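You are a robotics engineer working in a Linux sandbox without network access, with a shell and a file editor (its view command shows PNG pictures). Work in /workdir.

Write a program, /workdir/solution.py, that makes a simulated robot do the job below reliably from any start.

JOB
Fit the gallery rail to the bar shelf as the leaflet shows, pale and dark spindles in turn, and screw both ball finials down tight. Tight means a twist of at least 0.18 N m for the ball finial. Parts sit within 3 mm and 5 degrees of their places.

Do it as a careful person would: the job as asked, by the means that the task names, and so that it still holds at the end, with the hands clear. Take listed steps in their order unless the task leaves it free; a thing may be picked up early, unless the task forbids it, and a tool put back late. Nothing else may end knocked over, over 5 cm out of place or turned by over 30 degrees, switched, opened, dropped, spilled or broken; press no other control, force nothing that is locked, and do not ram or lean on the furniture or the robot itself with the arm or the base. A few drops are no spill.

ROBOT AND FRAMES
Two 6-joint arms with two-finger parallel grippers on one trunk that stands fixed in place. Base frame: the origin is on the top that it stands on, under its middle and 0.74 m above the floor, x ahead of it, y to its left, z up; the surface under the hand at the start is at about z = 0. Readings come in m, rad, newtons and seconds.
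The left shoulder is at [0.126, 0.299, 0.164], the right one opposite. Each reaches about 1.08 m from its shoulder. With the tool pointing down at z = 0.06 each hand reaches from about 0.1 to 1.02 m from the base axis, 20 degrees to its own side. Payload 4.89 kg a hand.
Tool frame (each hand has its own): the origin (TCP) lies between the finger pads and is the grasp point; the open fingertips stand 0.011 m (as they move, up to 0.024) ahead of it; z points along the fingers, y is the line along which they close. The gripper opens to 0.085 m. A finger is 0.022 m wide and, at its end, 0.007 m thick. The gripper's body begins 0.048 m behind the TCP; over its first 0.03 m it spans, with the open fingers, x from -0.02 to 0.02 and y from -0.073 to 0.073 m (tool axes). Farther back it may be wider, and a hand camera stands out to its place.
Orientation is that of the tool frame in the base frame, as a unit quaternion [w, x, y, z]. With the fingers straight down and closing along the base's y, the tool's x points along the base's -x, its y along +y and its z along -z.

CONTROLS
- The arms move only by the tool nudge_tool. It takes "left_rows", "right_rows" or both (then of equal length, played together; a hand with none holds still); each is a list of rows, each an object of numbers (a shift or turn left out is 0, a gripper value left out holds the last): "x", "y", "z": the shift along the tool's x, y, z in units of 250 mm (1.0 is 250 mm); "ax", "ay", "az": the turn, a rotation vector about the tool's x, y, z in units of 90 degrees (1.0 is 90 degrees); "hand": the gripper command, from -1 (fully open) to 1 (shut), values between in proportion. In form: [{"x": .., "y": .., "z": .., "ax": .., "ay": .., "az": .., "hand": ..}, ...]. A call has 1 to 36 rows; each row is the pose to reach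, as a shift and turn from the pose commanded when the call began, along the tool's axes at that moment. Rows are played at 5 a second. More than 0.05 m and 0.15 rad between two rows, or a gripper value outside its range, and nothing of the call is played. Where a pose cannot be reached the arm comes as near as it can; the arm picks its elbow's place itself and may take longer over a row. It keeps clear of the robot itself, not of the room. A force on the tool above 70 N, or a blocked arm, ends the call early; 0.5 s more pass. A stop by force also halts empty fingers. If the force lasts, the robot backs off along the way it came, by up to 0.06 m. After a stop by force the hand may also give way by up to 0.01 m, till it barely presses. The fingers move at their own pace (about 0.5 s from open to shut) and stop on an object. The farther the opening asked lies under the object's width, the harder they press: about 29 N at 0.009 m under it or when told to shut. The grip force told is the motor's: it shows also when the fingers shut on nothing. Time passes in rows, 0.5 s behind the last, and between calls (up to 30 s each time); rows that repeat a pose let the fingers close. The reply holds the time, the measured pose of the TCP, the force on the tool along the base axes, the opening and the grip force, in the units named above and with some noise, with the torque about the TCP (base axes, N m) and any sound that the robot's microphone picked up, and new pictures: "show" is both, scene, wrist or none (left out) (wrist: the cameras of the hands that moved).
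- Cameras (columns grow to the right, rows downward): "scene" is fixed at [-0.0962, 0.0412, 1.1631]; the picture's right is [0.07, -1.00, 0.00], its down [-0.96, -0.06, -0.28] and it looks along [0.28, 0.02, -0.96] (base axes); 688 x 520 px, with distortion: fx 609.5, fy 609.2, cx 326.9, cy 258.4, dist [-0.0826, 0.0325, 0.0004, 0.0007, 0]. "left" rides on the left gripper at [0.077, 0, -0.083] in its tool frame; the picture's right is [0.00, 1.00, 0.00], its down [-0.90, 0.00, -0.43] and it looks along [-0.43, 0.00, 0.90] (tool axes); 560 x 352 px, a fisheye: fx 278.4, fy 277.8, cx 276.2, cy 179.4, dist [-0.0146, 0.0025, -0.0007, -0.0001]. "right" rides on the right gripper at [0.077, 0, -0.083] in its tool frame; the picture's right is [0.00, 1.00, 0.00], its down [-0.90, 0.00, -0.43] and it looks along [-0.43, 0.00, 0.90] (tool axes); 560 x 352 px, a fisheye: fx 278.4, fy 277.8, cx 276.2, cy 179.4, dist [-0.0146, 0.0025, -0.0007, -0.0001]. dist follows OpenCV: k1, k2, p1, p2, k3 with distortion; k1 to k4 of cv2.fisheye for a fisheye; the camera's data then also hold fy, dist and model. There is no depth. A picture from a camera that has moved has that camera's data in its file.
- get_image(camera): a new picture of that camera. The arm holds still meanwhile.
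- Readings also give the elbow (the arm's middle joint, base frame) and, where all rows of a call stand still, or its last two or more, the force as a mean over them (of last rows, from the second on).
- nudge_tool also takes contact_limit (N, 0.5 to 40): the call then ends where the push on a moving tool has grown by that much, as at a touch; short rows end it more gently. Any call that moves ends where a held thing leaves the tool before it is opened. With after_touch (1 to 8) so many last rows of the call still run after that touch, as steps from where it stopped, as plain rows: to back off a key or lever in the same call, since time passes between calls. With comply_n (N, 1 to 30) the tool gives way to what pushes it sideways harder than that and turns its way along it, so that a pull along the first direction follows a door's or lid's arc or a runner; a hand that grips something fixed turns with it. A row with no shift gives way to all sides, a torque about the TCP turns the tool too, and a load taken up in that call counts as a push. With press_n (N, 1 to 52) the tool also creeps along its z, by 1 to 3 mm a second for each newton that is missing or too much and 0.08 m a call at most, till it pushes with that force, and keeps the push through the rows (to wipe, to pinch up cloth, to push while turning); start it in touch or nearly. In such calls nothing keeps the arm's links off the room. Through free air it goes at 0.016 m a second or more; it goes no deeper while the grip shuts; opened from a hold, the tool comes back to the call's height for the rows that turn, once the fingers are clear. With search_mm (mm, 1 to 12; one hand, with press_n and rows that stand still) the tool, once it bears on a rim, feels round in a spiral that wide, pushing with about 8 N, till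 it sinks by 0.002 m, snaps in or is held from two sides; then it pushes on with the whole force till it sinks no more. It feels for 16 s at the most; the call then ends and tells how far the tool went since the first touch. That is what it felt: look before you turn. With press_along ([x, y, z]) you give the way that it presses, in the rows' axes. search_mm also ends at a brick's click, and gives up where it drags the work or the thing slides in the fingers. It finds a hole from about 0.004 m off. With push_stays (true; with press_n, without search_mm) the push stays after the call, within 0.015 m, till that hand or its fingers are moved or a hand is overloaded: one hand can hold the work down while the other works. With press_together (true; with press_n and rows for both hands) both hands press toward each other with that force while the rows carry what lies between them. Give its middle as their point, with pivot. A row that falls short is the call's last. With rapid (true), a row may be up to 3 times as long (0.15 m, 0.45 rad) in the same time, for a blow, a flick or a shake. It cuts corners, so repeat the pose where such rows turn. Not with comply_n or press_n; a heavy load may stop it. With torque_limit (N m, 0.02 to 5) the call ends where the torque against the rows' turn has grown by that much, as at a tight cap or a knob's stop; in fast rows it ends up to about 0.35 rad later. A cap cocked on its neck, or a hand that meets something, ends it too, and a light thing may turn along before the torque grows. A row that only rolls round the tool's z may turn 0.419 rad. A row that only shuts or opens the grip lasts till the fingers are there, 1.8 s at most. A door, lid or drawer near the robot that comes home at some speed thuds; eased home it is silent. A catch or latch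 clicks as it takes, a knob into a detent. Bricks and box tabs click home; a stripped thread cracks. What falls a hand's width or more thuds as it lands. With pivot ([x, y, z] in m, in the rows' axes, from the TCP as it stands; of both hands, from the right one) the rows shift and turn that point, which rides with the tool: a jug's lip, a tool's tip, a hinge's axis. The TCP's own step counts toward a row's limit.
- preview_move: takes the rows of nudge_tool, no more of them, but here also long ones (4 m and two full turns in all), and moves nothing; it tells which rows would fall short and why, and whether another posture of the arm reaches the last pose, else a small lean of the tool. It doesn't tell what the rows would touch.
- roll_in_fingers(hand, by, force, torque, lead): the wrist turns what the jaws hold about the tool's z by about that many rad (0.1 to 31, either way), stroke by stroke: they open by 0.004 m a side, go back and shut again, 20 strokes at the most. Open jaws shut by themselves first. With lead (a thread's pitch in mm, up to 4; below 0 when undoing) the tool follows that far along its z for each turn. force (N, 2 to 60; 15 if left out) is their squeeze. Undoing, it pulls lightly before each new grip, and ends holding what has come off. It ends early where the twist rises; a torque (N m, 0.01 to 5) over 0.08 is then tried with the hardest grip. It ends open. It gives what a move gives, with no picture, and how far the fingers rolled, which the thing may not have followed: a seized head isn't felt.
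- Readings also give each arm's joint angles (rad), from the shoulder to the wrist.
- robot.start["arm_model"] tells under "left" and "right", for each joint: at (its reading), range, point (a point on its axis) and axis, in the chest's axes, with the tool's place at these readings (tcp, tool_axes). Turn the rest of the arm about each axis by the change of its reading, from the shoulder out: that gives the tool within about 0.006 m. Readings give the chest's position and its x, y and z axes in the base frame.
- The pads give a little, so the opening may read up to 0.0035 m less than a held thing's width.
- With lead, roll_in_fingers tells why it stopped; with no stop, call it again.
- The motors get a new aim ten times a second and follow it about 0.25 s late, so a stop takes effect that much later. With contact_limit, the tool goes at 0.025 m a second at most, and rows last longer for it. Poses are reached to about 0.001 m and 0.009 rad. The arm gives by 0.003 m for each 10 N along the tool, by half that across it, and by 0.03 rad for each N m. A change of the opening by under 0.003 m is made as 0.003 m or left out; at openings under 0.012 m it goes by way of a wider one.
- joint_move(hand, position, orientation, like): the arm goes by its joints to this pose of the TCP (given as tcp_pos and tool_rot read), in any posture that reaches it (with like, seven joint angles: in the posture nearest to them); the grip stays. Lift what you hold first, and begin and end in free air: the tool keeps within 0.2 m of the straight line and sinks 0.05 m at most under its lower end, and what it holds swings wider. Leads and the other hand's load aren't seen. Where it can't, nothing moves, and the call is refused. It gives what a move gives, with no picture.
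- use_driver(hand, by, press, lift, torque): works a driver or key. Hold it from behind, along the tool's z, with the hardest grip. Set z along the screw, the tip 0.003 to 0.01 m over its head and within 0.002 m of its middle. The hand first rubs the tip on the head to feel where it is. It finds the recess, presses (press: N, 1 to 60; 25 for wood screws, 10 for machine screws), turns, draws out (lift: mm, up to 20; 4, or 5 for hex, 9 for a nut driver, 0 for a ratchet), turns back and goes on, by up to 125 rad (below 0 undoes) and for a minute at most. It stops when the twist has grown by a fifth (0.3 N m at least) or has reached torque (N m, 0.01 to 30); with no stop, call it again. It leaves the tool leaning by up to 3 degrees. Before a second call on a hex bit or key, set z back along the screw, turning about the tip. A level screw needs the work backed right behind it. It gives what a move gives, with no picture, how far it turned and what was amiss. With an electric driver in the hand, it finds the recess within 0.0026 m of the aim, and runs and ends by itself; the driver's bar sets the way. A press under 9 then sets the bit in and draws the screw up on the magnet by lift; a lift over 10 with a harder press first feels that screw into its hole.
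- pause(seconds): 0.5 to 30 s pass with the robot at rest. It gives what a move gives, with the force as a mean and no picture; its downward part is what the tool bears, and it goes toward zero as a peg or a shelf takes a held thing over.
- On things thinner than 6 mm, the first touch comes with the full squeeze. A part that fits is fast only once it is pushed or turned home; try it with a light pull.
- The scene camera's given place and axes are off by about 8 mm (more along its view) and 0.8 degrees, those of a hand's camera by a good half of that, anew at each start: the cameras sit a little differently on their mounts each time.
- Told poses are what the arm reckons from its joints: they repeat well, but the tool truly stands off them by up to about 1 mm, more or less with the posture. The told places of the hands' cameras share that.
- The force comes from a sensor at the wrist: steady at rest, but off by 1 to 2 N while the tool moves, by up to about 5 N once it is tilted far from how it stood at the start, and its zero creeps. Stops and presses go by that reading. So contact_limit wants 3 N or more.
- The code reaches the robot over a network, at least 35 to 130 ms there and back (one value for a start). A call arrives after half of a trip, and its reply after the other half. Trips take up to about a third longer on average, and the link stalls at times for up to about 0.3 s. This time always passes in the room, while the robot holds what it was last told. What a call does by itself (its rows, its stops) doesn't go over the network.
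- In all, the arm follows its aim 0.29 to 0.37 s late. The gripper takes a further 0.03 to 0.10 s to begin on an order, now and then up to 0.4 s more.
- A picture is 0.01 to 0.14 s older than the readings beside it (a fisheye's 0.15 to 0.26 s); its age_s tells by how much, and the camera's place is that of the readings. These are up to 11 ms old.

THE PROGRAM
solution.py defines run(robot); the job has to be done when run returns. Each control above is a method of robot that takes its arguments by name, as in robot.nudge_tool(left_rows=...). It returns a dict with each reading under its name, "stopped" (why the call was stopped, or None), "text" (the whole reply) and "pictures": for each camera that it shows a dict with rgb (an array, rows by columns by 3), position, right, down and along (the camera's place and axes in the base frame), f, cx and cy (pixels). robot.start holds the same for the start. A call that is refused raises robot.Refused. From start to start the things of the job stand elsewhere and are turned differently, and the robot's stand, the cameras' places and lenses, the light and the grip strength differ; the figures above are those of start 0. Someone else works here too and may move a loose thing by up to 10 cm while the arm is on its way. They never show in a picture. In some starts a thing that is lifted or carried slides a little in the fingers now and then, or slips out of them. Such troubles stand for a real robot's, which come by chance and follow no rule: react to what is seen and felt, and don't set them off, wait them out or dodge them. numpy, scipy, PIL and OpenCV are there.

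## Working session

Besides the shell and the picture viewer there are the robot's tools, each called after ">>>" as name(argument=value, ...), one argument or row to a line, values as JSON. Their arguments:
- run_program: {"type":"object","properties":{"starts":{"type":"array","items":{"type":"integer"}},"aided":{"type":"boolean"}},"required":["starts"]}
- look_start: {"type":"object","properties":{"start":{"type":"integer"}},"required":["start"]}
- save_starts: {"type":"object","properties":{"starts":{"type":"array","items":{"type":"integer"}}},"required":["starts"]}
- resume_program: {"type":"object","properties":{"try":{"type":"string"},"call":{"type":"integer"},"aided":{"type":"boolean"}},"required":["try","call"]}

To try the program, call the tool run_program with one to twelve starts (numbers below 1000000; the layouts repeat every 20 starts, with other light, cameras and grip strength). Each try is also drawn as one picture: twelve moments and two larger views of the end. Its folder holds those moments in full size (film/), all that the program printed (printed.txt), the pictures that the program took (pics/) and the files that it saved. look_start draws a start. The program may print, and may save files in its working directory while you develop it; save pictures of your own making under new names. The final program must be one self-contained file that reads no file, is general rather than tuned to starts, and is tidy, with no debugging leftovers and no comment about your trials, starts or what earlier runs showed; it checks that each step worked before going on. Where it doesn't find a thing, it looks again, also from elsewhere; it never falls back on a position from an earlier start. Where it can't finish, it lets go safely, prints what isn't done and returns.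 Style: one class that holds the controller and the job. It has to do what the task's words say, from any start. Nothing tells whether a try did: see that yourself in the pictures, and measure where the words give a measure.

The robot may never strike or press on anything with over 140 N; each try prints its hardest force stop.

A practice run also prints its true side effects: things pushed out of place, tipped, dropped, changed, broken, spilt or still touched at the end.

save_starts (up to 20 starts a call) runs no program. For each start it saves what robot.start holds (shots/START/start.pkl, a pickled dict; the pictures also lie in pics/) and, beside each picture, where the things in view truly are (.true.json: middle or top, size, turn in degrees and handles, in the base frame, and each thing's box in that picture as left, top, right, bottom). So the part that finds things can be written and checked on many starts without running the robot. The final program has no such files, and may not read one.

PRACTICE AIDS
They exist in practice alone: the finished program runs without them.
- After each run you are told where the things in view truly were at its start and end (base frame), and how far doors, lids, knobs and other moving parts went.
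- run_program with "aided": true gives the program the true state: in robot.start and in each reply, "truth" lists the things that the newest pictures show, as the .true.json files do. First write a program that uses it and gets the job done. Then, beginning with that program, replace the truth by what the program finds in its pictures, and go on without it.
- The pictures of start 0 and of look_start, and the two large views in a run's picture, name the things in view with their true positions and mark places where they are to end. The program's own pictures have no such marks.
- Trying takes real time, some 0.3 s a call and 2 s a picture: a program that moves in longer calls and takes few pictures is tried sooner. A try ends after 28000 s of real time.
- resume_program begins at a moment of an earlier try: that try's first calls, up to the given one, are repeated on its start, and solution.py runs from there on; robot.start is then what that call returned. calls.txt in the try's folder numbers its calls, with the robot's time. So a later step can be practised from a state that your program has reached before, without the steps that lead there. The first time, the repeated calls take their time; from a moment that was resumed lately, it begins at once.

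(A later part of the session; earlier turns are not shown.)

```bash
cd /workdir && grep -l "leant" runs/*/allcalls.txt runs/*/calls.txt runs/*/printed.txt 2>/dev/null; grep -n "leant" runs/03*/allcalls.txt runs/02*/allcalls.txt | cut -c1-700; grep -n "NOT ARRIVED" runs/034*/log.txt runs/026*/log.txt | cut -c1-260
```

```text
runs/023_start5/allcalls.txt
runs/025_start14/allcalls.txt
runs/034_start505/allcalls.txt
runs/034_start507/allcalls.txt
runs/034_start536/allcalls.txt
runs/034_start505/allcalls.txt:356:356 991.0 nudge_tool right 36 {} [240.2 301.7 170.7] [ 4.5 -5.4 -1.5] [ -6. -18.  96.] 0.0287 [ 66.1  37.2  65.8 101.5  91.4  83.7] None ['the left upper arm leant on something, up to 9 N', 'head pan, tilt: [0.284, 1.147]']
runs/034_start505/allcalls.txt:357:357 997.5 nudge_tool right 29 {} [124.  103.2 175.1] [-0.6 -0.3 -0.9] [ 3. -8.  2.] 0.0241 [ 69.7  13.3  98.5 100.6  92.9 163.6] None ['the left upper arm leant on something, up to 10 N', 'head pan, tilt: [0.284, 1.147]']
runs/034_start507/allcalls.txt:301:301 812.9 nudge_tool left 13 {'contact_limit': 5} [ 312.4 -148.7   35.8] [ 0.5 -1.6 -0.7] [16.  0. 11.] 0.0406 [ 62.6  33.9 118.8 185.6 113.4  56. ] None ['the left forearm leant on something, up to 49 N', 'hardest press of base, trunk or arm so far: 49 N']
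runs/034_start507/allcalls.txt:302:302 814.5 nudge_tool left 5 {} [ 293.3 -137.7   83.3] [ 0.6 -1.7 -1. ] [17. -2. 10.] 0.0406 [ 64.   26.1 120.6 178.5 114.2  57.3] None ['the left forearm leant on something, up to 50 N', 'hardest press of base, trunk or arm so far: 50 N']
runs/034_start536/allcalls.txt:360:360 1035.7 nudge_tool right 11 {} [  12.4 -166.   208.9] [-0.2  0.3 -1.6] [ -2. -11.   0.] 0.0849 [101.9 -14.2 126.   84.7 125.2  -0.3] stopped in row 11 (right hand): the arm was blocked (upper arm on something outside); the commanded pose is now the measured one ['the right upper arm leant on something, up to 77 N', 'hardest press of base, trunk or arm so far: 77 N', 'stops so far: 1']
runs/034_start536/allcalls.txt:361:361 1049.1 nudge_tool right 36 {} [145.8 -66.9 556.6] [0.1 0.6 0.1] [-5.  3. -2.] 0.0849 [60.4 -9.1 65.5 54.  98.1 -7.9] None ['the right upper arm leant on something, up to 54 N', 'hardest press of base, trunk or arm so far: 77 N', 'stops so far: 1']
runs/023_start5/allcalls.txt:508:508 1083.9 nudge_tool right 34 {} [132.6 101.1 176.2] [-0.9  0.3 -1.5] [ -2. -11.   3.] 0.0244 [ 69.1  13.5  98.2 100.1  93.9 161.7] None ['the left upper arm leant on something, up to 13 N']
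runs/025_start14/allcalls.txt:406:406 1003.1 nudge_tool left 33 {} [224.1 330.4 100.8] [-0.9  0.9 -0.6] [-12.  -7.   6.] 0.0851 [-10.5 -31.9 146.5  95.   93.8  92. ] None ["left hand out of reach, approached as far as the arm can: row 31 (row 31: the arm would meet the robot's body;", 'the left upper arm leant on something, up to 4 N']
runs/025_start14/allcalls.txt:407:407 1009.9 nudge_tool left 29 {} [ 30.6 202.7 719.8] [-1.4 -0.3 -0.3] [  3. -18.   1.] 0.0851 [60.1 -5.5 22.4 16.9 90.  -0.3] None ['the left upper arm leant on something, up to 5 N']
runs/025_start14/allcalls.txt:457:457 1156.7 nudge_tool left 32 {} [313.8 318.6 113.5] [-1.2  0.1  0. ] [ -2. -15.   7.] 0.0851 [-11.6 -15.5 136.   98.9  86.2 -56.6] stopped in row 25 (left hand): the arm was blocked; the commanded pose is now the measured one ['the left upper arm leant on something, up to 26 N', 'stops so far: 1']
runs/025_start14/allcalls.txt:459:459 1162.0 nudge_tool left 30 {} [301.7 316.4 165.5] [-0.7  0.7  0.1] [-10.  -8.   8.] 0.0851 [-12.7 -21.6 131.3  87.4  85.3 -95.6] stopped in row 9 (left hand): the arm was blocked; the commanded pose is now the measured one ['the left upper arm leant on something, up to 29 N', 'stops so far: 2']
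runs/025_start14/allcalls.txt:460:460 1163.8 nudge_tool left 5 {} [301.4 316.6 219.7] [-0.7  0.4  0.5] [ -5. -10.   7.] 0.0851 [-12.7 -24.1 124.6  78.2  85.3 -95.5] None ['the left upper arm leant on something, up to 10 N', 'stops so far: 2']
runs/025_start14/allcalls.txt:461:461 1169.7 nudge_tool left 24 {} [262.1 307.4  78. ] [-0.8  0.4  0.3] [ -6. -11.   8.] 0.0851 [ -14.6  -20.8  145.5  101.1   83.8 -165.9] None ['the left upper arm leant on something, up to 11 N', 'stops so far: 2']
runs/034_start505/log.txt:162:[287 781 #77] NOT ARRIVED left [ 56.2 -16.5 130.   96.   96.8 -93.2] [ 95.7  -2.7 135.8 107.9 132.4  -2.2] ['taken']
runs/034_start505/log.txt:163:[287 781 #77] NOT ARRIVED left [ 54.9  -7.7 124.5  91.9  95.8 -66.2] [ 95.7  -2.7 135.8 107.9 132.4  -2.2] ['taken']
runs/034_start505/log.txt:164:[287 781 #77] NOT ARRIVED left [ 50.4  -1.8 120.8  88.4  93.4 -42.2] [ 95.7  -2.7 135.8 107.9 132.4  -2.2] ['taken']
runs/034_start505/log.txt:165:[287 781 #77] NOT ARRIVED left [ 50.1   0.1 118.5  82.2  92.6 -97.6] [ 95.7  -2.7 135.8 107.9 132.4  -2.2] ['taken']
runs/034_start505/log.txt:166:[287 781 #77] NOT ARRIVED left [ 56.2 -16.5 130.   96.   96.8 -93.2] [ 95.7  -2.7 135.8 107.9 132.4  -2.2] ['taken']
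runs/034_start505/log.txt:167:[287 781 #77] NOT ARRIVED left [ 54.9  -7.7 124.5  91.9  95.8 -66.2] [ 95.7  -2.7 135.8 107.9 132.4  -2.2] ['taken']
runs/034_start505/log.txt:201:[357 998 #98] NOT ARRIVED right [ 69.1  13.   99.  100.6  93.9 161.5] [ 69.7  13.3  98.5 100.6  92.9 163.6] ['the left upper arm leant on something, up to 10 N', 'head pan, tilt: [0.284, 1.147]']
runs/034_start510/log.txt:193:[334 872 #91] NOT ARRIVED right [60.2 -5.7 22.9 17.2 90.   0. ] [58.8 -7.8 25.7 18.5 89.9 -1.5] []
runs/034_start536/log.txt:193:[353 997 #102] NOT ARRIVED right [ 95.   -7.2 137.9 108.9 121.3  16. ] [ 49.5   7.7 122.3  86.8  90.9 -49.1] ['taken']
runs/034_start536/log.txt:194:[353 997 #102] NOT ARRIVED right [102.1  -2.2 137.4 108.1 125.1  -0.2] [ 49.5   7.7 122.3  86.8  90.9 -49.1] ['taken']
runs/034_start536/log.txt:197:[359 1028 #104] NOT ARRIVED right [ 71.2  -7.2 136.3 100.  108.9 -30.3] [102.1  -2.3 137.5 108.1 125.2  -0.1] ['taken']
```

```bash
cd /workdir && cat dev/dbg.py dev/job.py dev/mk.sh dev/final.py; cat src/30_shelf.py
```

```text
import pickle, time, traceback
np.set_printoptions(precision=1, suppress=True, linewidth=220)
RESUME = None
class Dev(GalleryRailFitter):
    def __init__(self, robot):
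        self.logf = open('log.txt', 'w'); self.callf = open('allcalls.txt', 'w'); self.shots = []; self.ncall = 0; self.tag = ''; self.text = ''
        if RESUME:
            self.__dict__.update(pickle.load(open('/workdir/runs/' + RESUME, 'rb'))); self.robot = robot; self.state.update(robot.start)
        else:
            self.start0 = dict(robot.start); super().__init__(robot)
    def note(self, *a):
        if a[0] == '  rejected' and 'dark' in a[1] and float(a[1].split(' m')[1][:4]) < .4: return
        print('[%d %.0f #%d]' % (self.ncall, self.state['time_s'], len(self.shots)), *[round(float(x), 4) if isinstance(x, (float, np.floating)) else x for x in a], file=self.logf, flush=True)
        if a[0] == 'STEP': self.tag = a[1]; self.save()
    log = note
    def said(self):
        return [l[:110] for l in self.text.split('\n') if not l.startswith(('left_', 'right_', 'chest', 'time', 'stopped in')) and 'joints allow' not in l]
    def truth_of(self, part):
        T = [t for t in self.state.get('truth') or [] if t['name'] == part.kind.name]
        if not T: return ''
        t = min(T, key=lambda t: np.linalg.norm(part.middle - t['centre']))
        return 'err%s tilt %s' % ((part.middle - t['centre']) * 1000, t.get('tilt'))
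    def describe(self, p):
        return '%s %s t%.0f m%.2f %s' % (p.kind.name, p.middle * 1000, tilt_of(p.axes) / DEG, p.match, self.truth_of(p))
    def describe_hold(self, hand, seen):
        old = self.held(hand); tool = self.pose(hand)[1]; foot = lambda p: p.middle - p.axes[:, 2] * p.kind.length / 2
        d = foot(seen) - foot(old); y = tool[:, 1]
        return 'foot dx %.1f dy %.1f dz %.1f tilt %.1f %s' % (d @ np.cross(y, -Z) * 1000, d @ y * 1000, d[2] * 1000, tilt_of(seen.axes) / DEG, self.truth_of(seen))
    def describe_move(self, m):
        w = m.take
        return 'lean %.0f open %.0f cost %.1f/%.1f to %s %s t%.0f' % (np.arctan2(w.hold.axes[0, 2], -w.hold.axes[2, 2]) / DEG, w.opening * 1000, w.cost, m.cost, 'seat' if m.seat else 'bench', m.goal.middle * 1000, tilt_of(m.goal.axes) / DEG)
    def call(self, control, **k):
        self.ncall += 1
        r = super().call(control, **k); self.text = r['text']
        h = k.get('hand') or k.get('camera') or ('left' if 'left_rows' in k else 'right')
        print(self.ncall, round(self.state['time_s'], 1), control, h, len(k.get(h + '_rows', [])), {a: b for a, b in k.items() if 'rows' not in a and a not in ('hand', 'camera')},
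              np.array(self.state[h + '_tcp_pos']) * 1000, self.force(h), np.array(self.state[h + '_moment']) * 100, self.width(h), self.joints(h) / DEG, r.get('stopped'), [l for l in self.said() if 'joints allow' not in l and l != 'taken'], file=self.callf, flush=True)
        if r.get('stopped') and 'contact_limit' not in k and 'search_mm' not in k and control != 'roll_in_fingers' or 'left the tool' in str(r.get('stopped')): self.note('STOPPED', control, r['stopped'])
        for l in self.said():
            if 'out of reach' in l or 'sound' in l or 'heard' in l or 'thud' in l or 'crack' in l: self.note('NOTE', l)
        return r
    def travel(self, hand, posture, *a, **k):
        ok = super().travel(hand, posture, *a, **k)
        if not ok: self.note('NOT ARRIVED', hand, posture / DEG, self.joints(hand) / DEG, self.said())
        return ok
    def view_of(self, hand, picture, opening):
        self.shots.append(dict(picture, hand=hand, opening=opening, tag=self.tag, truth=self.state.get('truth'), call=self.ncall,
                               mount=self.mount[hand], told=self.told_mount[hand], wood=self.wood.get(hand),
                               known=[(p.kind.name, p.middle, p.axes) for p in self.known()]))
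        return super().view_of(hand, picture, opening)
    def save(self):
        pickle.dump(dict(start=self.start0, shots=self.shots), open('shots.pkl', 'wb'))
def run(robot):
    d = Dev(robot); t0 = time.time()
    try: experiment(d)
    except Exception: d.note(traceback.format_exc()); print('EXC')
    d.note('real', time.time() - t0); d.save()
def experiment(d):
    d.do_job()
    d.note('END', [(s.kind.name[0], s.tries, s.done) for s in d.seats if s.tries > 1 or not s.done])
#!/bin/bash
# mk.sh experiment.py -> solution.py (dev build);  lib.py = importable copy
cd /workdir; cat src/[0-8]*.py > dev/lib.py; cat dev/lib.py dev/dbg.py $(for f in "$@"; do echo dev/$f; done) > solution.py
# builds the tidy program: src without the dev notes, plus run()
import re, glob, ast, sys
text = ''.join(open(f).read() for f in sorted(glob.glob('/workdir/src/[0-8]*.py')))
lines = [l for l in text.split('\n') if not re.match(r'\s*self\.note\(', l)]
text = '\n'.join(lines).rstrip('\n') + '\n\n\ndef run(robot):\n    GalleryRailFitter(robot).do_job()\n'
assert 'self.note' not in text and 'self.describe' not in text and 'self.said' not in text
tree = ast.parse(text)
defs = [n.name for n in ast.walk(tree) if isinstance(n, ast.FunctionDef)]
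consts = [t.id for n in tree.body if isinstance(n, ast.Assign) for tt in n.targets for t in ast.walk(tt) if isinstance(t, ast.Name)]
imports = [a.asname or a.name for n in tree.body if isinstance(n, (ast.Import, ast.ImportFrom)) for a in n.names]
print('unused:', [d for d in defs + consts + imports if len(re.findall(r'\b%s\b' % d, text)) < 2])
for n in ast.walk(tree):
    if isinstance(n, ast.FunctionDef):
        names = [x for x in ast.walk(n) if isinstance(x, ast.Name)]
        loads = {x.id for x in names if isinstance(x.ctx, ast.Load)}
        dead = {x.id for x in names if isinstance(x.ctx, ast.Store)} | {a.arg for a in n.args.args}
        dead -= loads | {'_', 'self'}
        if dead: print('dead in', n.name, dead)
print('long:', [(i + 1, len(l)) for i, l in enumerate(text.split('\n')) if len(l) > 120])
open(sys.argv[1] if len(sys.argv) > 1 else '/workdir/dev/final_build.py', 'w').write(text)
print(len(text.split('\n')), 'lines')

    # ------------------------------------------------------------ the shelf

    @staticmethod
    def on_shelf(shelf, along, across=0.0, up=0.0):
        """A point given from the middle hole: along the row, across it toward the shelf's body, and up."""
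        return shelf.place + np.stack(np.broadcast_arrays(along, across, up), -1) @ shelf.axes.T

    def shelf_body(self):
        return part_at(SHELF, self.on_shelf(self.shelf, 0, SHELF.half[1] - HOLE_INSET, -SHELF.half[2]), self.shelf.axes)

    def seated(self, seat):
        return part_at(seat.kind, self.on_shelf(self.shelf, seat.along, 0, seat.up), self.shelf.axes)

    def spot_shelf(self, view):
        """The shelf is the row of seven holes that has a broad field of the same wood on one side."""
        best = None
        spots = dark_spots(view, level_grid((0.0, 0.5), (-0.32, 0.42), SHELF_TOP, 0.001), 0.008)
        for (middle, along), side in product(rows_of_holes(spots, 7), (1, -1)):
            shelf = Item(place=middle, axes=frame(Z, side * along))
            wood = np.median(patches(view, self.on_shelf(shelf, (np.arange(6) - 2.5) * PITCH))[0], 0)
            field, seen = patches(view, self.on_shelf(shelf, *np.mgrid[-0.17:0.171:0.02, 0.02:0.121:0.02]))
            alike = np.mean(np.abs(np.log((field[seen] + 10) / (wood + 10))).max(-1) < 0.25)
            if alike > (best[0] if best else 0.7):
                best = (alike, shelf)

    def calibrate(self, hand, views, shelf):
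        """Fits the camera's mount and the shelf's pose together to the holes in these views. Tells how well."""
        rim = np.tile(ring(1, 16), (7, 1))
        holes = np.repeat((np.arange(7) - 3) * PITCH, 16)[:, None] * X
        offset, axes = self.told_mount[hand]

        def mount(p):
            return offset + p[:3], axes @ turn(p[3:6])

        def outline(p, view):
            turned = turn(p[9] * Z) @ shelf.axes
            points = shelf.place + p[6:9] + (holes + (HOLE_RADIUS + p[10]) * rim) @ turned.T
            return self.mount_view(view, mount(p)), points, rim @ turned.T, 1.0

        spread = np.array([0.004] * 3 + [0.01] * 3 + [0.01, 0.01, 0.001, 0.03, 0.0005])
        # The holes are first paired by their middles, which works from farther off than their rims do.
        pairs = []
        for view in views:
            grid = self.on_shelf(shelf, *np.mgrid[-0.15:0.15:0.001, -0.025:0.025:0.001])
            spots = dark_spots(self.mount_view(view, self.told_mount[hand]), grid, 0.008)
            number = np.round((spots - shelf.place) @ shelf.axes[:, 0] / PITCH).astype(int)
            pairs.append((np.clip(number + 3, 0, 6), project(view, spots)))

        def misses(scaled):
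            outlines = (outline(scaled * spread, view) for view in views)
            return np.concatenate([(project(view, points.reshape(7, -1, 3).mean(1))[numbers] - pixels).ravel()
                                   for (view, points, *_), (numbers, pixels) in zip(outlines, pairs)] + [scaled])

        rough = least_squares(misses, np.zeros(len(spread)), loss='soft_l1').x * spread
        p, share = fit_outline(views, outline, spread, (2, 1.5, 1.5), darker_inside, rough)
        self.mount[hand] = mount(p)
        shelf.place, shelf.axes = shelf.place + p[6:9], turn(p[9] * Z) @ shelf.axes
        between = self.on_shelf(shelf, *np.mgrid[-0.15:0.151:0.01, 0.015:0.061:0.015])
        colours = [rgb[seen] for rgb, seen in (patches(self.mount_view(view), between) for view in views)]
        self.wood[hand] = np.median(np.vstack(colours), 0)
        self.note('calibrated', hand, share, p * 1000, shelf.place)
        return share

    def get_to_know_shelf(self, hand):
        """Finds the empty shelf, and learns from it where this hand's camera sits and how it sees the wood."""
        s = SIDE[hand]
        for x, y in ((0.24, 0.05), (0.3, 0.12), (0.2, -0.03), (0.36, 0.03)):
            views = self.look(hand, np.array([x - 0.03, y, SHELF_TOP]), np.array([x, y, 0.42]), [X, -X])
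            shelf = views and self.spot_shelf(views[0])
            if shelf:
                for eye, down in (([0.03, 0, 0.21], X), ([0.06, -0.08 * s, 0.21], s * Y),
                                  ([0.14, 0, 0.2], -X), ([0.04, 0.1 * s, 0.21], -s * Y)):
                    views += self.look(hand, shelf.place, shelf.place + eye, [down])
                if len(views) > 3 and self.calibrate(hand, views, shelf) > 0.85:
                    self.shelf, self.shelf_level[hand] = shelf, shelf.place[2]
                    return
        raise Setback('the shelf was not found')

    def capped(self):
        return any(seat.filled for seat in self.seats if seat.kind is RAIL)

    def fit_shelf(self, views, guess, hidden_by=()):
        """Measures the shelf anew by its top's edges and the row of holes, from a guess. Tells whether they fit."""
        long, short = np.arange(-0.18, 0.181, 0.008), np.arange(-0.01, 0.121, 0.005)
        edges = [(long, -HOLE_INSET, Y), (long, 2 * SHELF.half[1] - HOLE_INSET, -Y),
                 (-SHELF.half[0], short, X), (SHELF.half[0], short, -X)]
        edges = [(np.column_stack(np.broadcast_arrays(along, across, 0)), inward) for along, across, inward in edges]
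        rim = np.tile(ring(1, 16), (7, 1))
        holes = np.repeat(np.arange(-3, 4) * PITCH, 16)[:, None] * X + (HOLE_RADIUS - 0.0003) * rim
        points = np.vstack([line for line, _ in edges] + [holes + RAIL_TOP * self.capped() * Z])
        toward_wood = np.vstack([np.tile(inward, (len(line), 1)) for line, inward in edges] + [rim])
        level = np.append(guess.place[:2], self.shelf_level[views[0].hand])

        def placed(p):
            return Item(place=level + np.append(p[:2], 0), axes=turn(p[2] * Z) @ guess.axes)

        before, self.shelf = self.shelf, placed(np.zeros(3))
        weights, at = {}, self.on_shelf(self.shelf, *points.T)
        for view in views:
            # Where a side of the shelf shows as a narrow strip, its lower edge would be taken for the upper one.
            sight, distance = unit(at - view.eye), np.linalg.norm(at - view.eye, axis=1)
            side = (sight * (toward_wood @ guess.axes.T)).sum(1) * 2 * SHELF.half[2] / distance
            weights[view] = (side < 0) | (side * view.focus[0] > 12) | (np.arange(len(at)) >= len(at) - len(holes))
            for part in self.known()[1:] + list(hidden_by):
                top = part.middle[2] + lowest(part.kind, -part.axes)
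                weights[view] &= (inside_part(part, view.eye, sight) < -0.003) | (at[:, 2] > top - 0.002)

        def outline(p, view):
            return view, self.on_shelf(placed(p), *points.T), toward_wood @ placed(p).axes.T, weights[view]

        p, share = fit_outline(views, outline, np.array([0.005, 0.005, 0.03]), (6, 3, 1.5, 1.5), darker_inside)
        self.shelf = placed(p) if share > 0.65 else before
        self.note('shelf', round(share, 2), (placed(p).place - before.place) * 1000, round(p[2] / DEG, 2))
        return share > 0.65

    def spot_moved_shelf(self, views):
        """The shelf's rough pose by its outline alone, turned as little as may be from how it stood."""
        body = self.shelf_body()
        grid = level_grid((-0.25, 0.25), (-0.35, 0.35), 0, 0.003) + body.middle + SHELF.half[2] * Z
        yaws = turn_of(body.axes)[2] + np.arange(-40, 41, 1.5) * DEG
        _, place, axes = best_patch(self.agreed(views, 'wood', grid)[0], grid, outlined(SHELF.half), yaws)
        return Item(place=place - (SHELF.half[1] - HOLE_INSET) * axes[:, 1], axes=axes)

    def measure_shelf(self, hand, along=0.0):
        """Pictures the shelf from over its body, so that what stands on it shows against the bench behind."""
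        for across, up in ((0.1, 0.2), (0.05, 0.32), (0.14, 0.28)):
            views = self.look(hand, self.on_shelf(self.shelf, along, 0, 0.03),
                              self.on_shelf(self.shelf, along / 2, across, up), [X, -X])
            if views and (self.fit_shelf(views, self.shelf) or self.fit_shelf(views, self.spot_moved_shelf(views))):
                return views
        raise Setback('the shelf could not be measured')

    def match_at(self, seat, views):
        """How well the pictures show a seat's part in its seat. A finial may still stand proud: that is noted."""
        part, matches = self.seated(seat), {}
        for proud in np.arange(-0.002, 0.0081, 0.001) if seat.kind is FINIAL else (0,):
            raised = part_at(part.kind, part.middle + proud * Z, part.axes)
            matches[proud] = match(raised, [evidence(view, raised, 0.006, 0.001, self.known(seat)) for view in views])
        seat.proud = max(matches, key=matches.get)
        return matches[seat.proud]

    def check_seats(self, hand, seat):
        """Looks whether this seat holds its part, and whether the spindles that stand free are still there."""
        views = self.measure_shelf(hand, seat.along)
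        for other in self.seats:
            if other is seat or (other.filled and not self.capped() and other.kind in (PALE, DARK)):
                found = self.match_at(other, views)
                self.note('  seat', other.kind.name, round(other.along, 3), round(found, 2), other.proud)
                if found < (0.4 if other is seat else 0.1):
                    closer = self.look_round(hand, self.seated(other).middle, 0.18, 3, other)
                    found = self.match_at(other, closer + views) - 0.2
                    self.note('  closer', round(found + 0.2, 2))
                other.filled = found > 0.1
                other.done = other.filled and (other.done or other.kind is not FINIAL)
```

```bash
cd /workdir && sed -n 350,366p runs/034_start505/allcalls.txt | cut -c1-330; echo; sed -n 296,305p runs/034_start507/allcalls.txt | cut -c1-330; echo; sed -n 350,366p runs/034_start536/allcalls.txt | cut -c1-330; echo; sed -n 185,205p runs/034_start536/log.txt | cut -c1-250
```

```text
350 970.0 get_image right 0 {} [403.5 421.5 129. ] [0.8 2.3 0. ] [-30.   8.   9.] 0.0851 [ 52.7  63.6  27.3  92.2  64.9 145.7] None []
351 977.2 nudge_tool right 31 {} [369.3 470.   92.1] [0.2 1.2 0.6] [-18.   4.  -2.] 0.0419 [ 61.8  67.3  25.4 104.4  86.5 -16.3] None ['head pan, tilt: [0.284, 1.147]']
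352 977.2 get_image right 0 {} [369.3 470.   92.1] [0.2 1.2 0.6] [-18.   4.  -2.] 0.0419 [ 61.8  67.3  25.4 104.4  86.5 -16.3] None []
353 980.3 nudge_tool right 11 {'contact_limit': 5} [370.6 476.5  40.6] [0.6 0.7 0.8] [-12.   9.   1.] 0.0419 [ 61.9  70.7  26.3 108.6  86.5 -16.2] None ['head pan, tilt: [0.284, 1.147]']
354 981.4 nudge_tool right 1 {} [370.6 476.5  40.4] [0.1 1.  0.3] [-13.   2.   0.] 0.0241 [ 61.9  70.7  26.2 108.6  86.5 -16.2] None ['head pan, tilt: [0.284, 1.147]']
355 983.1 nudge_tool right 5 {} [370.5 476.5  96.2] [ 0.4  0.8 -0.9] [-10.   8.  -1.] 0.0241 [ 61.9  69.6  20.3 101.5  86.5 -16.2] None ['head pan, tilt: [0.284, 1.147]']
356 991.0 nudge_tool right 36 {} [240.2 301.7 170.7] [ 4.5 -5.4 -1.5] [ -6. -18.  96.] 0.0287 [ 66.1  37.2  65.8 101.5  91.4  83.7] None ['the left upper arm leant on something, up to 9 N', 'head pan, tilt: [0.284, 1.147]']
357 997.5 nudge_tool right 29 {} [124.  103.2 175.1] [-0.6 -0.3 -0.9] [ 3. -8.  2.] 0.0241 [ 69.7  13.3  98.5 100.6  92.9 163.6] None ['the left upper arm leant on something, up to 10 N', 'head pan, tilt: [0.284, 1.147]']
358 1005.4 nudge_tool right 36 {} [216.4 117.2 191.3] [-0.4  0.2 -0.6] [-5. -6. -1.] 0.0241 [ 59.5   8.9 105.1 118.4  89.   54.1] None ['head pan, tilt: [0.284, 1.147]']
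359 1011.9 nudge_tool right 29 {} [132.5 100.5 174.6] [ 0.7  1.4 -0.1] [-20.  10.   0.] 0.0241 [ 65.    2.6 117.4 130.9  85.3 -22.3] None ['head pan, tilt: [0.284, 1.147]']
360 1011.9 get_image right 0 {} [132.5 100.5 174.6] [ 0.7  1.4 -0.1] [-20.  10.   0.] 0.0241 [ 65.    2.6 117.4 130.9  85.3 -22.3] None []
361 1013.6 nudge_tool right 3 {} [132.   97.7 161.9] [ 0.2  0.8 -0.1] [-12.   4.   0.] 0.0241 [ 64.9   3.2 118.9 133.   85.3 -22.3] None ['head pan, tilt: [0.284, 1.147]']
362 1014.7 nudge_tool right 2 {} [131.7  98.8 160.7] [ 0.5  0.7 -0.3] [-11.   8.   1.] 0.0241 [ 65.    3.5 118.8 133.2  85.3 -22.3] None ['head pan, tilt: [0.284, 1.147]']
363 1015.8 nudge_tool right 2 {} [132.   97.8 161.4] [ 0.4  0.8 -0.5] [-11.   6.   0.] 0.0241 [ 65.    3.3 118.9 133.1  85.3 -22.3] None ['head pan, tilt: [0.284, 1.147]']
364 1019.8 nudge_tool right 21 {'contact_limit': 5} [132.1  98.5 133.9] [0.8 0.5 0.3] [-14.  13.   0.] 0.0241 [ 65.    5.8 121.  137.5  85.4 -22.3] stopped in row 17 (right hand): the force on the tool changed by as much as was asked; the commanded pose now lies on the row's line, as far along as the tool got ['head pan, tilt: [
365 1023.7 nudge_tool right 5 {'press_n': 10, 'search_mm': 2, 'press_along': [0.20263056232222887, -0.004035317030599159, 0.9792469409854901]} [132.4  97.1 121. ] [0.7 0.9 0.9] [-31.   9.   2.] 0.0241 [ 64.8   6.7 122.6 140.7  85.1 -22.7] stopped in row 5 (right hand): it sank and bears again, or is held from two sides; the comm
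366 1023.7 get_image right 0 {} [132.4  97.1 121. ] [0.7 0.9 0.9] [-31.   9.   2.] 0.0241 [ 64.8   6.7 122.6 140.7  85.1 -22.7] None []

296 799.6 nudge_tool left 18 {} [340.2 -85.1  97.1] [1.5 1.2 0.3] [-9. 17. -2.] 0.085 [ 31.9  17.8 117.5 134.9  52.6 156.8] None []
297 799.6 get_image left 0 {} [340.2 -85.1  97.1] [1.5 1.2 0.3] [-9. 17. -2.] 0.085 [ 31.9  17.8 117.5 134.9  52.6 156.8] None []
298 808.5 nudge_tool left 36 {} [ 294.3 -139.1   88.3] [ 0.2 -1.8 -0.5] [20. -3. 12.] 0.0406 [ 64.   25.6 120.3 177.7 114.2  57.2] None []
299 809.5 nudge_tool left 2 {} [ 294.3 -139.2   88.3] [ 0.2 -1.6 -1.1] [15. -7. 11.] 0.0406 [ 64.   25.6 120.2 177.7 114.2  57.3] None []
300 809.5 get_image left 0 {} [ 294.3 -139.2   88.3] [ 0.2 -1.6 -1.1] [15. -7. 11.] 0.0406 [ 64.   25.6 120.2 177.7 114.2  57.3] None []
301 812.9 nudge_tool left 13 {'contact_limit': 5} [ 312.4 -148.7   35.8] [ 0.5 -1.6 -0.7] [16.  0. 11.] 0.0406 [ 62.6  33.9 118.8 185.6 113.4  56. ] None ['the left forearm leant on something, up to 49 N', 'hardest press of base, trunk or arm so far: 49 N']
302 814.5 nudge_tool left 5 {} [ 293.3 -137.7   83.3] [ 0.6 -1.7 -1. ] [17. -2. 10.] 0.0406 [ 64.   26.1 120.6 178.5 114.2  57.3] None ['the left forearm leant on something, up to 50 N', 'hardest press of base, trunk or arm so far: 50 N']
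303 817.4 nudge_tool left 11 {} [ 293.7 -137.7  203.8] [ 0.3 -2.  -1. ] [20. -5. 12.] 0.0406 [ 64.   12.5 115.2 159.6 114.2  57.3] None ['hardest press of base, trunk or arm so far: 50 N']
304 820.8 nudge_tool left 6 {} [ 299.9 -150.3  120. ] [-0.2 -0.7 -0.4] [ 9. -4.  5.] 0.085 [ 60.7  21.7 103.4 134.6 105.5  59. ] None ['hardest press of base, trunk or arm so far: 50 N']
305 820.8 get_image left 0 {} [ 299.9 -150.3  120. ] [-0.2 -0.7 -0.4] [ 9. -4.  5.] 0.085 [ 60.7  21.7 103.4 134.6 105.5  59. ] None []

350 984.0 nudge_tool left 25 {} [ 29.8 203.3 719.4] [0.1 0.3 1. ] [-3.  1. -1.] 0.0 [60.6 -5.9 23.3 17.6 90.3  0.2] None []
351 992.0 nudge_tool right 36 {} [ 52.5 -57.3 417.4] [1.9 0.9 1.5] [-6.  6. -3.] 0.0849 [ 57.4  -2.6  81.8  41.2  73.7 -20.2] None []
352 996.7 nudge_tool right 20 {} [ 133.2 -134.1   88.6] [2.2 1.2 1.8] [ -1.  12. -10.] 0.0849 [ 49.5   7.7 122.3  86.8  90.9 -49.1] None []
353 996.7 get_image right 0 {} [ 133.2 -134.1   88.6] [2.2 1.2 1.8] [ -1.  12. -10.] 0.0849 [ 49.5   7.7 122.3  86.8  90.9 -49.1] None []
354 1013.3 nudge_tool right 36 {} [ 148.2 -287.6  144.9] [ 0.5  1.1 -1.1] [ -5.  -4. -11.] 0.0849 [  80.    -8.8  144.3   78.   144.8 -128.1] None []
355 1018.2 nudge_tool right 21 {} [  13.6 -186.4  100.8] [ 0.2  0.5 -0.6] [-3.  1. -1.] 0.0849 [  96.1   -8.6  137.6  103.1  117.8 -112.4] None []
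356 1018.2 get_image right 0 {} [  13.6 -186.4  100.8] [ 0.2  0.5 -0.6] [-3.  1. -1.] 0.0849 [  96.1   -8.6  137.6  103.1  117.8 -112.4] None []
357 1026.2 nudge_tool right 36 {} [  12.3 -168.5   90.6] [-0.2  0.7 -1.1] [-4. -7. -3.] 0.0849 [101.3  -3.2 137.6 107.7 124.4 -12. ] None []
358 1027.7 nudge_tool right 4 {} [  11.3 -166.6   89. ] [ 0.   0.6 -1.1] [-1. -5. -1.] 0.0849 [102.1  -2.3 137.5 108.1 125.2  -0.1] None []
359 1027.7 get_image right 0 {} [  11.3 -166.6   89. ] [ 0.   0.6 -1.1] [-1. -5. -1.] 0.0849 [102.1  -2.3 137.5 108.1 125.2  -0.1] None []
360 1035.7 nudge_tool right 11 {} [  12.4 -166.   208.9] [-0.2  0.3 -1.6] [ -2. -11.   0.] 0.0849 [101.9 -14.2 126.   84.7 125.2  -0.3] stopped in row 11 (right hand): the arm was blocked (upper arm on something outside); the commanded pose is now the measured one ['the right upper arm leant on something, up to 77 N', 'hardest p
361 1049.1 nudge_tool right 36 {} [145.8 -66.9 556.6] [0.1 0.6 0.1] [-5.  3. -2.] 0.0849 [60.4 -9.1 65.5 54.  98.1 -7.9] None ['the right upper arm leant on something, up to 54 N', 'hardest press of base, trunk or arm so far: 77 N', 'stops so far: 1']
362 1051.2 nudge_tool right 7 {} [  29.4 -203.1  719.3] [ 0.2 -0.3  0.2] [3. 4. 1.] 0.0849 [60.5 -6.1 23.5 17.7 90.1  0.3] None ['hardest press of base, trunk or arm so far: 77 N', 'stops so far: 1']
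363 1059.2 nudge_tool left 36 {} [ 104.5 -243.1  123.7] [0.5 0.7 0.2] [0. 4. 7.] 0.0851 [ 67.5  34.8  76.2  92.2  70.9 -77.8] None ['hardest press of base, trunk or arm so far: 77 N', 'stops so far: 1']
364 1060.7 nudge_tool left 4 {} [  90.1 -239.6   82.2] [ 0.7  1.6 -0.1] [-7.  8. 13.] 0.0851 [ 68.   37.   79.3  96.2  69.3 -82.1] None ['hardest press of base, trunk or arm so far: 77 N', 'stops so far: 1']
365 1060.7 get_image left 0 {} [  90.1 -239.6   82.2] [ 0.7  1.6 -0.1] [-7.  8. 13.] 0.0851 [ 68.   37.   79.3  96.2  69.3 -82.1] None []
366 1066.2 nudge_tool left 23 {} [  72.6 -245.3   78. ] [ 0.1 -0.3  1.1] [5. 7. 0.] 0.0851 [ 80.9  31.4  91.9 125.7  99.9  -9. ] None ['hardest press of base, trunk or arm so far: 77 N', 'stops so far: 1']

[330 916 #96]   felt [-1.7  0.5  0.4] [ 0.4  0.1 -0.2] ['the right tool went since the first touch: [-0.0013, -0.0001, -0.0141]']
[331 916 #97]   rail in hand [ 0.2 -0.7 -0.2  0.2 -0.   0.3] 0.99
[335 923 #98] shelf 0.74 [0.1 0.5 0. ] 0.17
[335 923 #98]   seat hand rail -0.0 0.64 0
[335 923 #98] STEP ball finial 0.168 1
[344 954 #101]   found ball finial [ 197.4 -157.4   23.1] t81 m0.88 err[ 0.4 -0.4  1.1] tilt 81
[345 965 #101] sweep left [ 85.3 -28.6   0. ] 0.7 [  -0.    0. -100.]
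[349 978 #101] STEP ball finial 0.168 2
[353 997 #102] NOT ARRIVED right [ 95.   -7.2 137.9 108.9 121.3  16. ] [ 49.5   7.7 122.3  86.8  90.9 -49.1] ['taken']
[353 997 #102] NOT ARRIVED right [102.1  -2.2 137.4 108.1 125.1  -0.2] [ 49.5   7.7 122.3  86.8  90.9 -49.1] ['taken']
[359 1028 #104]   found ball finial [  88.4 -212.3   12.4] t79 m0.91 err[ 0.4 -0.3 -0.6] tilt 81
[359 1028 #104] move right lean -45 open 45 cost 2.2/4.5 to bench [440. 100.  17.] t0
[359 1028 #104] NOT ARRIVED right [ 71.2  -7.2 136.3 100.  108.9 -30.3] [102.1  -2.3 137.5 108.1 125.2  -0.1] ['taken']
[359 1028 #104] SETBACK the hand did not get to the ball finial
[359 1028 #104] STEP ball finial 0.168 3
[360 1036 #104] STOPPED nudge_tool stopped in row 11 (right hand): the arm was blocked (upper arm on something outside); the commanded pose is now the measured one
[370 1078 #107]   found ball finial [  88.6 -212.6   13.7] t79 m0.92 err[ 0.6 -0.6  0.7] tilt 81
[370 1078 #107] move left lean 90 open 45 cost 0.3/4.5 to bench [440. 100.  13.] t81
[373 1091 #108]   still 0.82
[375 1095 #108]   gripped 0.0271 [-0.2 -0.3  1.5] [-0.6  0.3  0.1]
[380 1114 #108]   set down [-1.4  1.6  0.6] [-0.1  0.   1. ]
```

```bash
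cd /workdir && grep -n "\[2[89][0-9] \|\[30[0-9] " runs/034_start507/log.txt | cut -c1-250; echo; sed -n 195,215p runs/034_start505/log.txt | cut -c1-250; cat runs/034_start507/printed.txt | tail -5; cat runs/034_start536/printed.txt | tail; grep -h -o "\['[a-z ]*" runs/0{23,24,25,26,34}*/allcalls.txt | sort | uniq -c | sort -rn | head -30
```

```text
157:[285 779 #77]   closer 0.05
158:[291 786 #80]   found end post [ 317.  -152.8   12.8] t87 m0.89 err[-1.   1.2  1.8] tilt 90
159:[291 786 #80]   found end post [ 308.2 -194.1   12.8] t90 m0.91 err[-0.8 -0.1  1.8] tilt 90
160:[291 786 #80]   found ball finial [ 173.4 -191.8   20.7] t108 m0.88 err[-1.6 -0.8 -1.3] tilt 81
161:[291 786 #80]   found ball finial [ 144.4 -283.5   13.6] t111 m0.87 err[-0.6  0.5  0.6] tilt 80
162:[297 800 #83]   found end post [ 317.3 -153.1   10.8] t88 m0.79 err[-0.7  0.9 -0.2] tilt 90
163:[297 800 #83] move left lean 55 open 40 cost 2.1/4.5 to bench [500. 120.  30.] t0
164:[300 810 #84]   still 0.8
165:[302 814 #84] SETBACK the fingers stopped 5 mm short of the end post
166:[302 814 #84] STEP end post -0.168 3
167:[309 832 #87]   found end post [ 316.9 -152.7   11.1] t89 m0.83 err[-1.1  1.3  0.1] tilt 90
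168:[309 832 #87] move left lean -90 open 40 cost 0.1/3.9 to bench [400.  80.  11.] t90

[344 958 #94]   seat end post -0.168 0.64 0
[344 958 #94] STEP hand rail -0.0 1
[350 970 #97]   found hand rail [370.  475.7  20.9] t0 m1.00 err[-1.   0.7 -0.1] tilt 0
[350 970 #97] move right lean -12 open 42 cost 0.2/0.6 to seat [132.1  99.  100.5] t0
[352 977 #98]   still 0.81
[354 981 #98]   gripped 0.0241 [0.1 1.  0.3] [ 0.4 -0.1 -1.6]
[357 998 #98] NOT ARRIVED right [ 69.1  13.   99.  100.6  93.9 161.5] [ 69.7  13.3  98.5 100.6  92.9 163.6] ['the left upper arm leant on something, up to 10 N', 'head pan, tilt: [0.284, 1.147]']
[360 1012 #99] shelf 0.9 [-0.  0.  0.] -0.05
[360 1012 #99]   rail in hand [ 1.5  0.5 -1.1 -0.  -0.1  0.3] 0.87
[363 1016 #99]   lined up [-0.2 -0.5 40.1] 0.2
[364 1020 #99]   sank [-0.1  0.2 12.6] [0.8 0.5 0.3]
[365 1024 #99]   felt [ 0.3 -0.9 -0.3] [0.7 0.9 0.9] ['the right tool went since the first touch: [0.0002, -0.0011, -0.0129]', 'head pan, tilt: [0.284, 1.147]']
[366 1024 #100]   rail in hand [-0.2  0.2  0.1  0.3  0.1  0.3] 0.84
[370 1033 #101] shelf 0.71 [-0.2 -0.6  0. ] 0.11
[370 1033 #101]   seat hand rail -0.0 0.88 0
[370 1033 #101] STEP ball finial 0.168 1
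[378 1062 #104]   found ball finial [ 166.2 -168.4   22. ] t77 m0.88 err[ 0.2 -0.4  0. ] tilt 79
[378 1062 #104] move left lean 55 open 45 cost 0.9/3.4 to bench [460.  80.  17.] t0
[381 1076 #105]   still 0.8
[383 1080 #105]   gripped 0.0277 [ 0.3 -1.   0.7] [ 1.5  1.5 -1.3]
[388 1101 #105]   set down [0.9 2.1 0.4] [ 2.  -1.8  0.1]
   4075 ['head pan
    396 ['fingers rolled
    281 ['hardest press of base
     98 ['the right tool went since the first touch
     71 ['the left tool went since the first touch
     51 ['stops so far
      9 ['heard
      8 ['the left upper arm leant on something
      4 ['right hand out of reach
      3 ['left hand out of reach
      2 ['the right upper arm leant on something
      2 ['the left forearm leant on something
```

View /workdir/runs/034_start536/film.png

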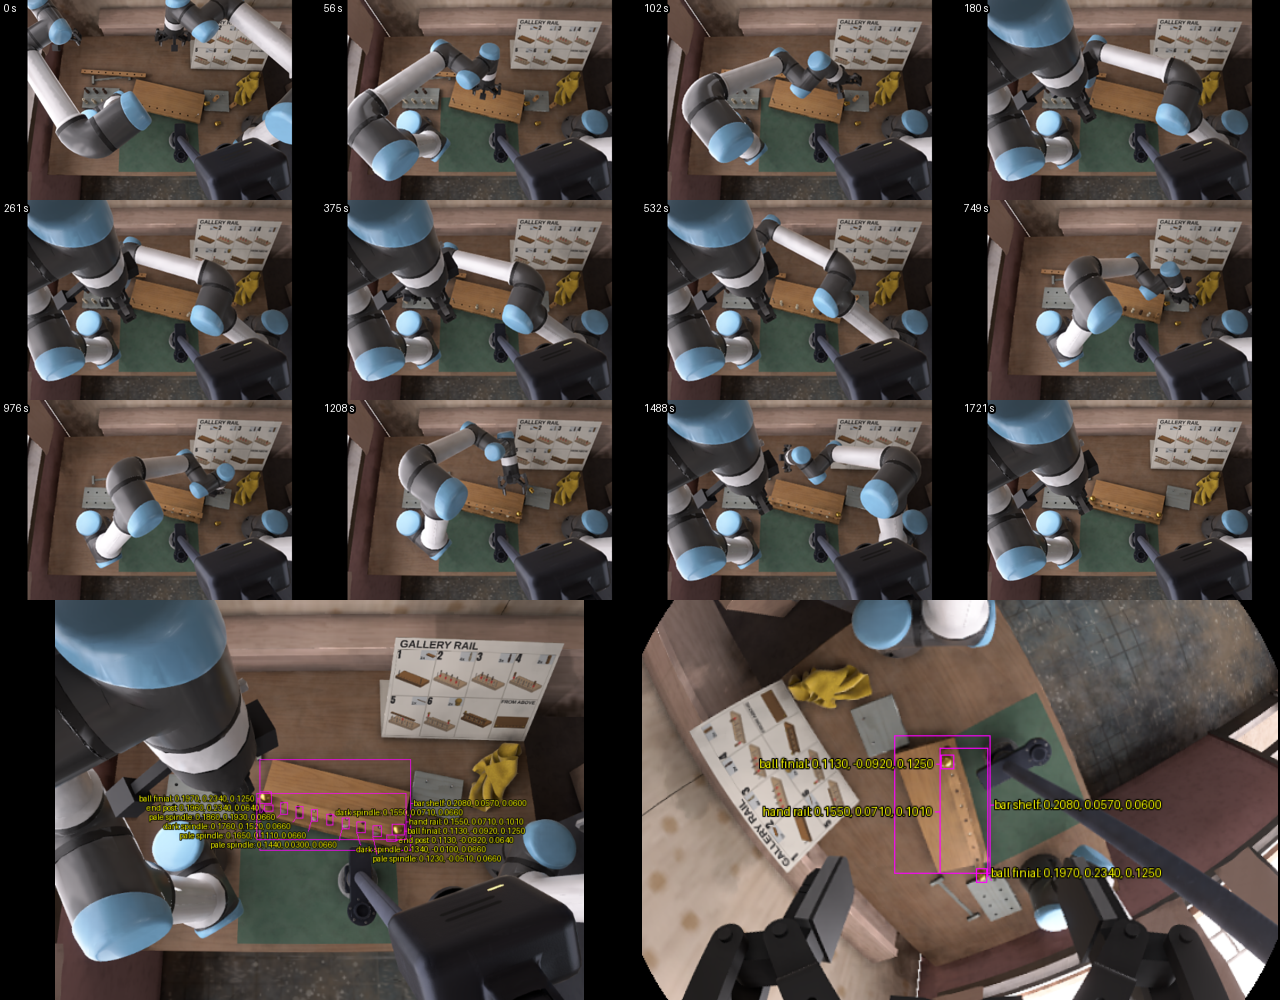

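```bash
cd /workdir && ls shots | head -30; ls shots/16 shots/16/* | head -20; ls pics | head; python -c "
import cv2,glob,numpy as np
L=[]
for n in range(20):
    f=glob.glob('shots/%d/**/*scene*.png'%n,recursive=True)
    if f: L.append(cv2.resize(cv2.imread(f[0]),(300,227)))
print(len(L))
while len(L)%4: L.append(L[0]*0)
cv2.imwrite('v/a.png',np.vstack([np.hstack(L[i:i+4]) for i in range(0,len(L),4)]))
"; cat dev/data.py
```

```text
0
1
10
11
12
13
14
15
16
17
18
19
2
3
4
5
6
7
8
9
shots/16/start.pkl

shots/16:
pics
start.pkl

shots/16/pics:
000_left.json
000_left.png
000_left.true.json
000_right.json
000_right.png
000_right.true.json
000_scene.json
000_scene.png
000_scene.true.json
20
import glob,pickle,re,numpy as np,cv2
from lib import *
np.set_printoptions(precision=4, suppress=True, linewidth=220)
RUNS=sorted(glob.glob('/workdir/runs/008_*')+glob.glob('/workdir/runs/009_*')+glob.glob('/workdir/runs/010_*'),key=lambda r:int(r.split('start')[-1])%20)
class R0:
    def __init__(s,st): s.start=st
def load(run):
    if isinstance(run,int): run=RUNS[run]
    D=pickle.load(open(run+'/shots.pkl','rb')); f=GalleryRailFitter(R0(D['start']))
    T={}
    for p in D['shots']:
        for t in p.get('truth') or []: T[(t['name'],tuple(t['centre']))]=t
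    return f,D['shots'],list(T.values())
def views(f,S,tag=None,hand=None):
    return [f.view_of(p['hand'],p,p['opening']) for p in S if (tag is None or p['tag'] in tag.split()) and (hand is None or p['hand']==hand)]
def sheet(ims,cols,name='a'):
    ims=[np.clip(i,0,255).astype(np.uint8) for i in ims]; ims=[i[:,:,::-1] if i.ndim==3 else np.dstack([i]*3) for i in ims]
    while len(ims)%cols: ims.append(ims[0]*0)
    cv2.imwrite(f'/workdir/v/{name}.png',np.vstack([np.hstack(ims[i:i+cols]) for i in range(0,len(ims),cols)]))
def cal(n):
    f,S,T=load(n); f.sh={}
    for hand in SIDE:
        f.sh[hand]=f.spot_shelf(views(f,S,'over',hand)[0]); f.calibrate(hand,views(f,S,'over cal',hand),f.sh[hand])
    f.shelf=f.sh['left']
    return f,S,T
def crop(v,c,r=.035,n=140):
    px=project(v,c); h=v.focus[0]*r/np.linalg.norm(c-v.eye)
    g=np.stack(np.meshgrid(np.linspace(-h,h,n),np.linspace(-h,h,n)),-1)+px
    return sample(v.rgb,g,cv2.INTER_CUBIC)
```

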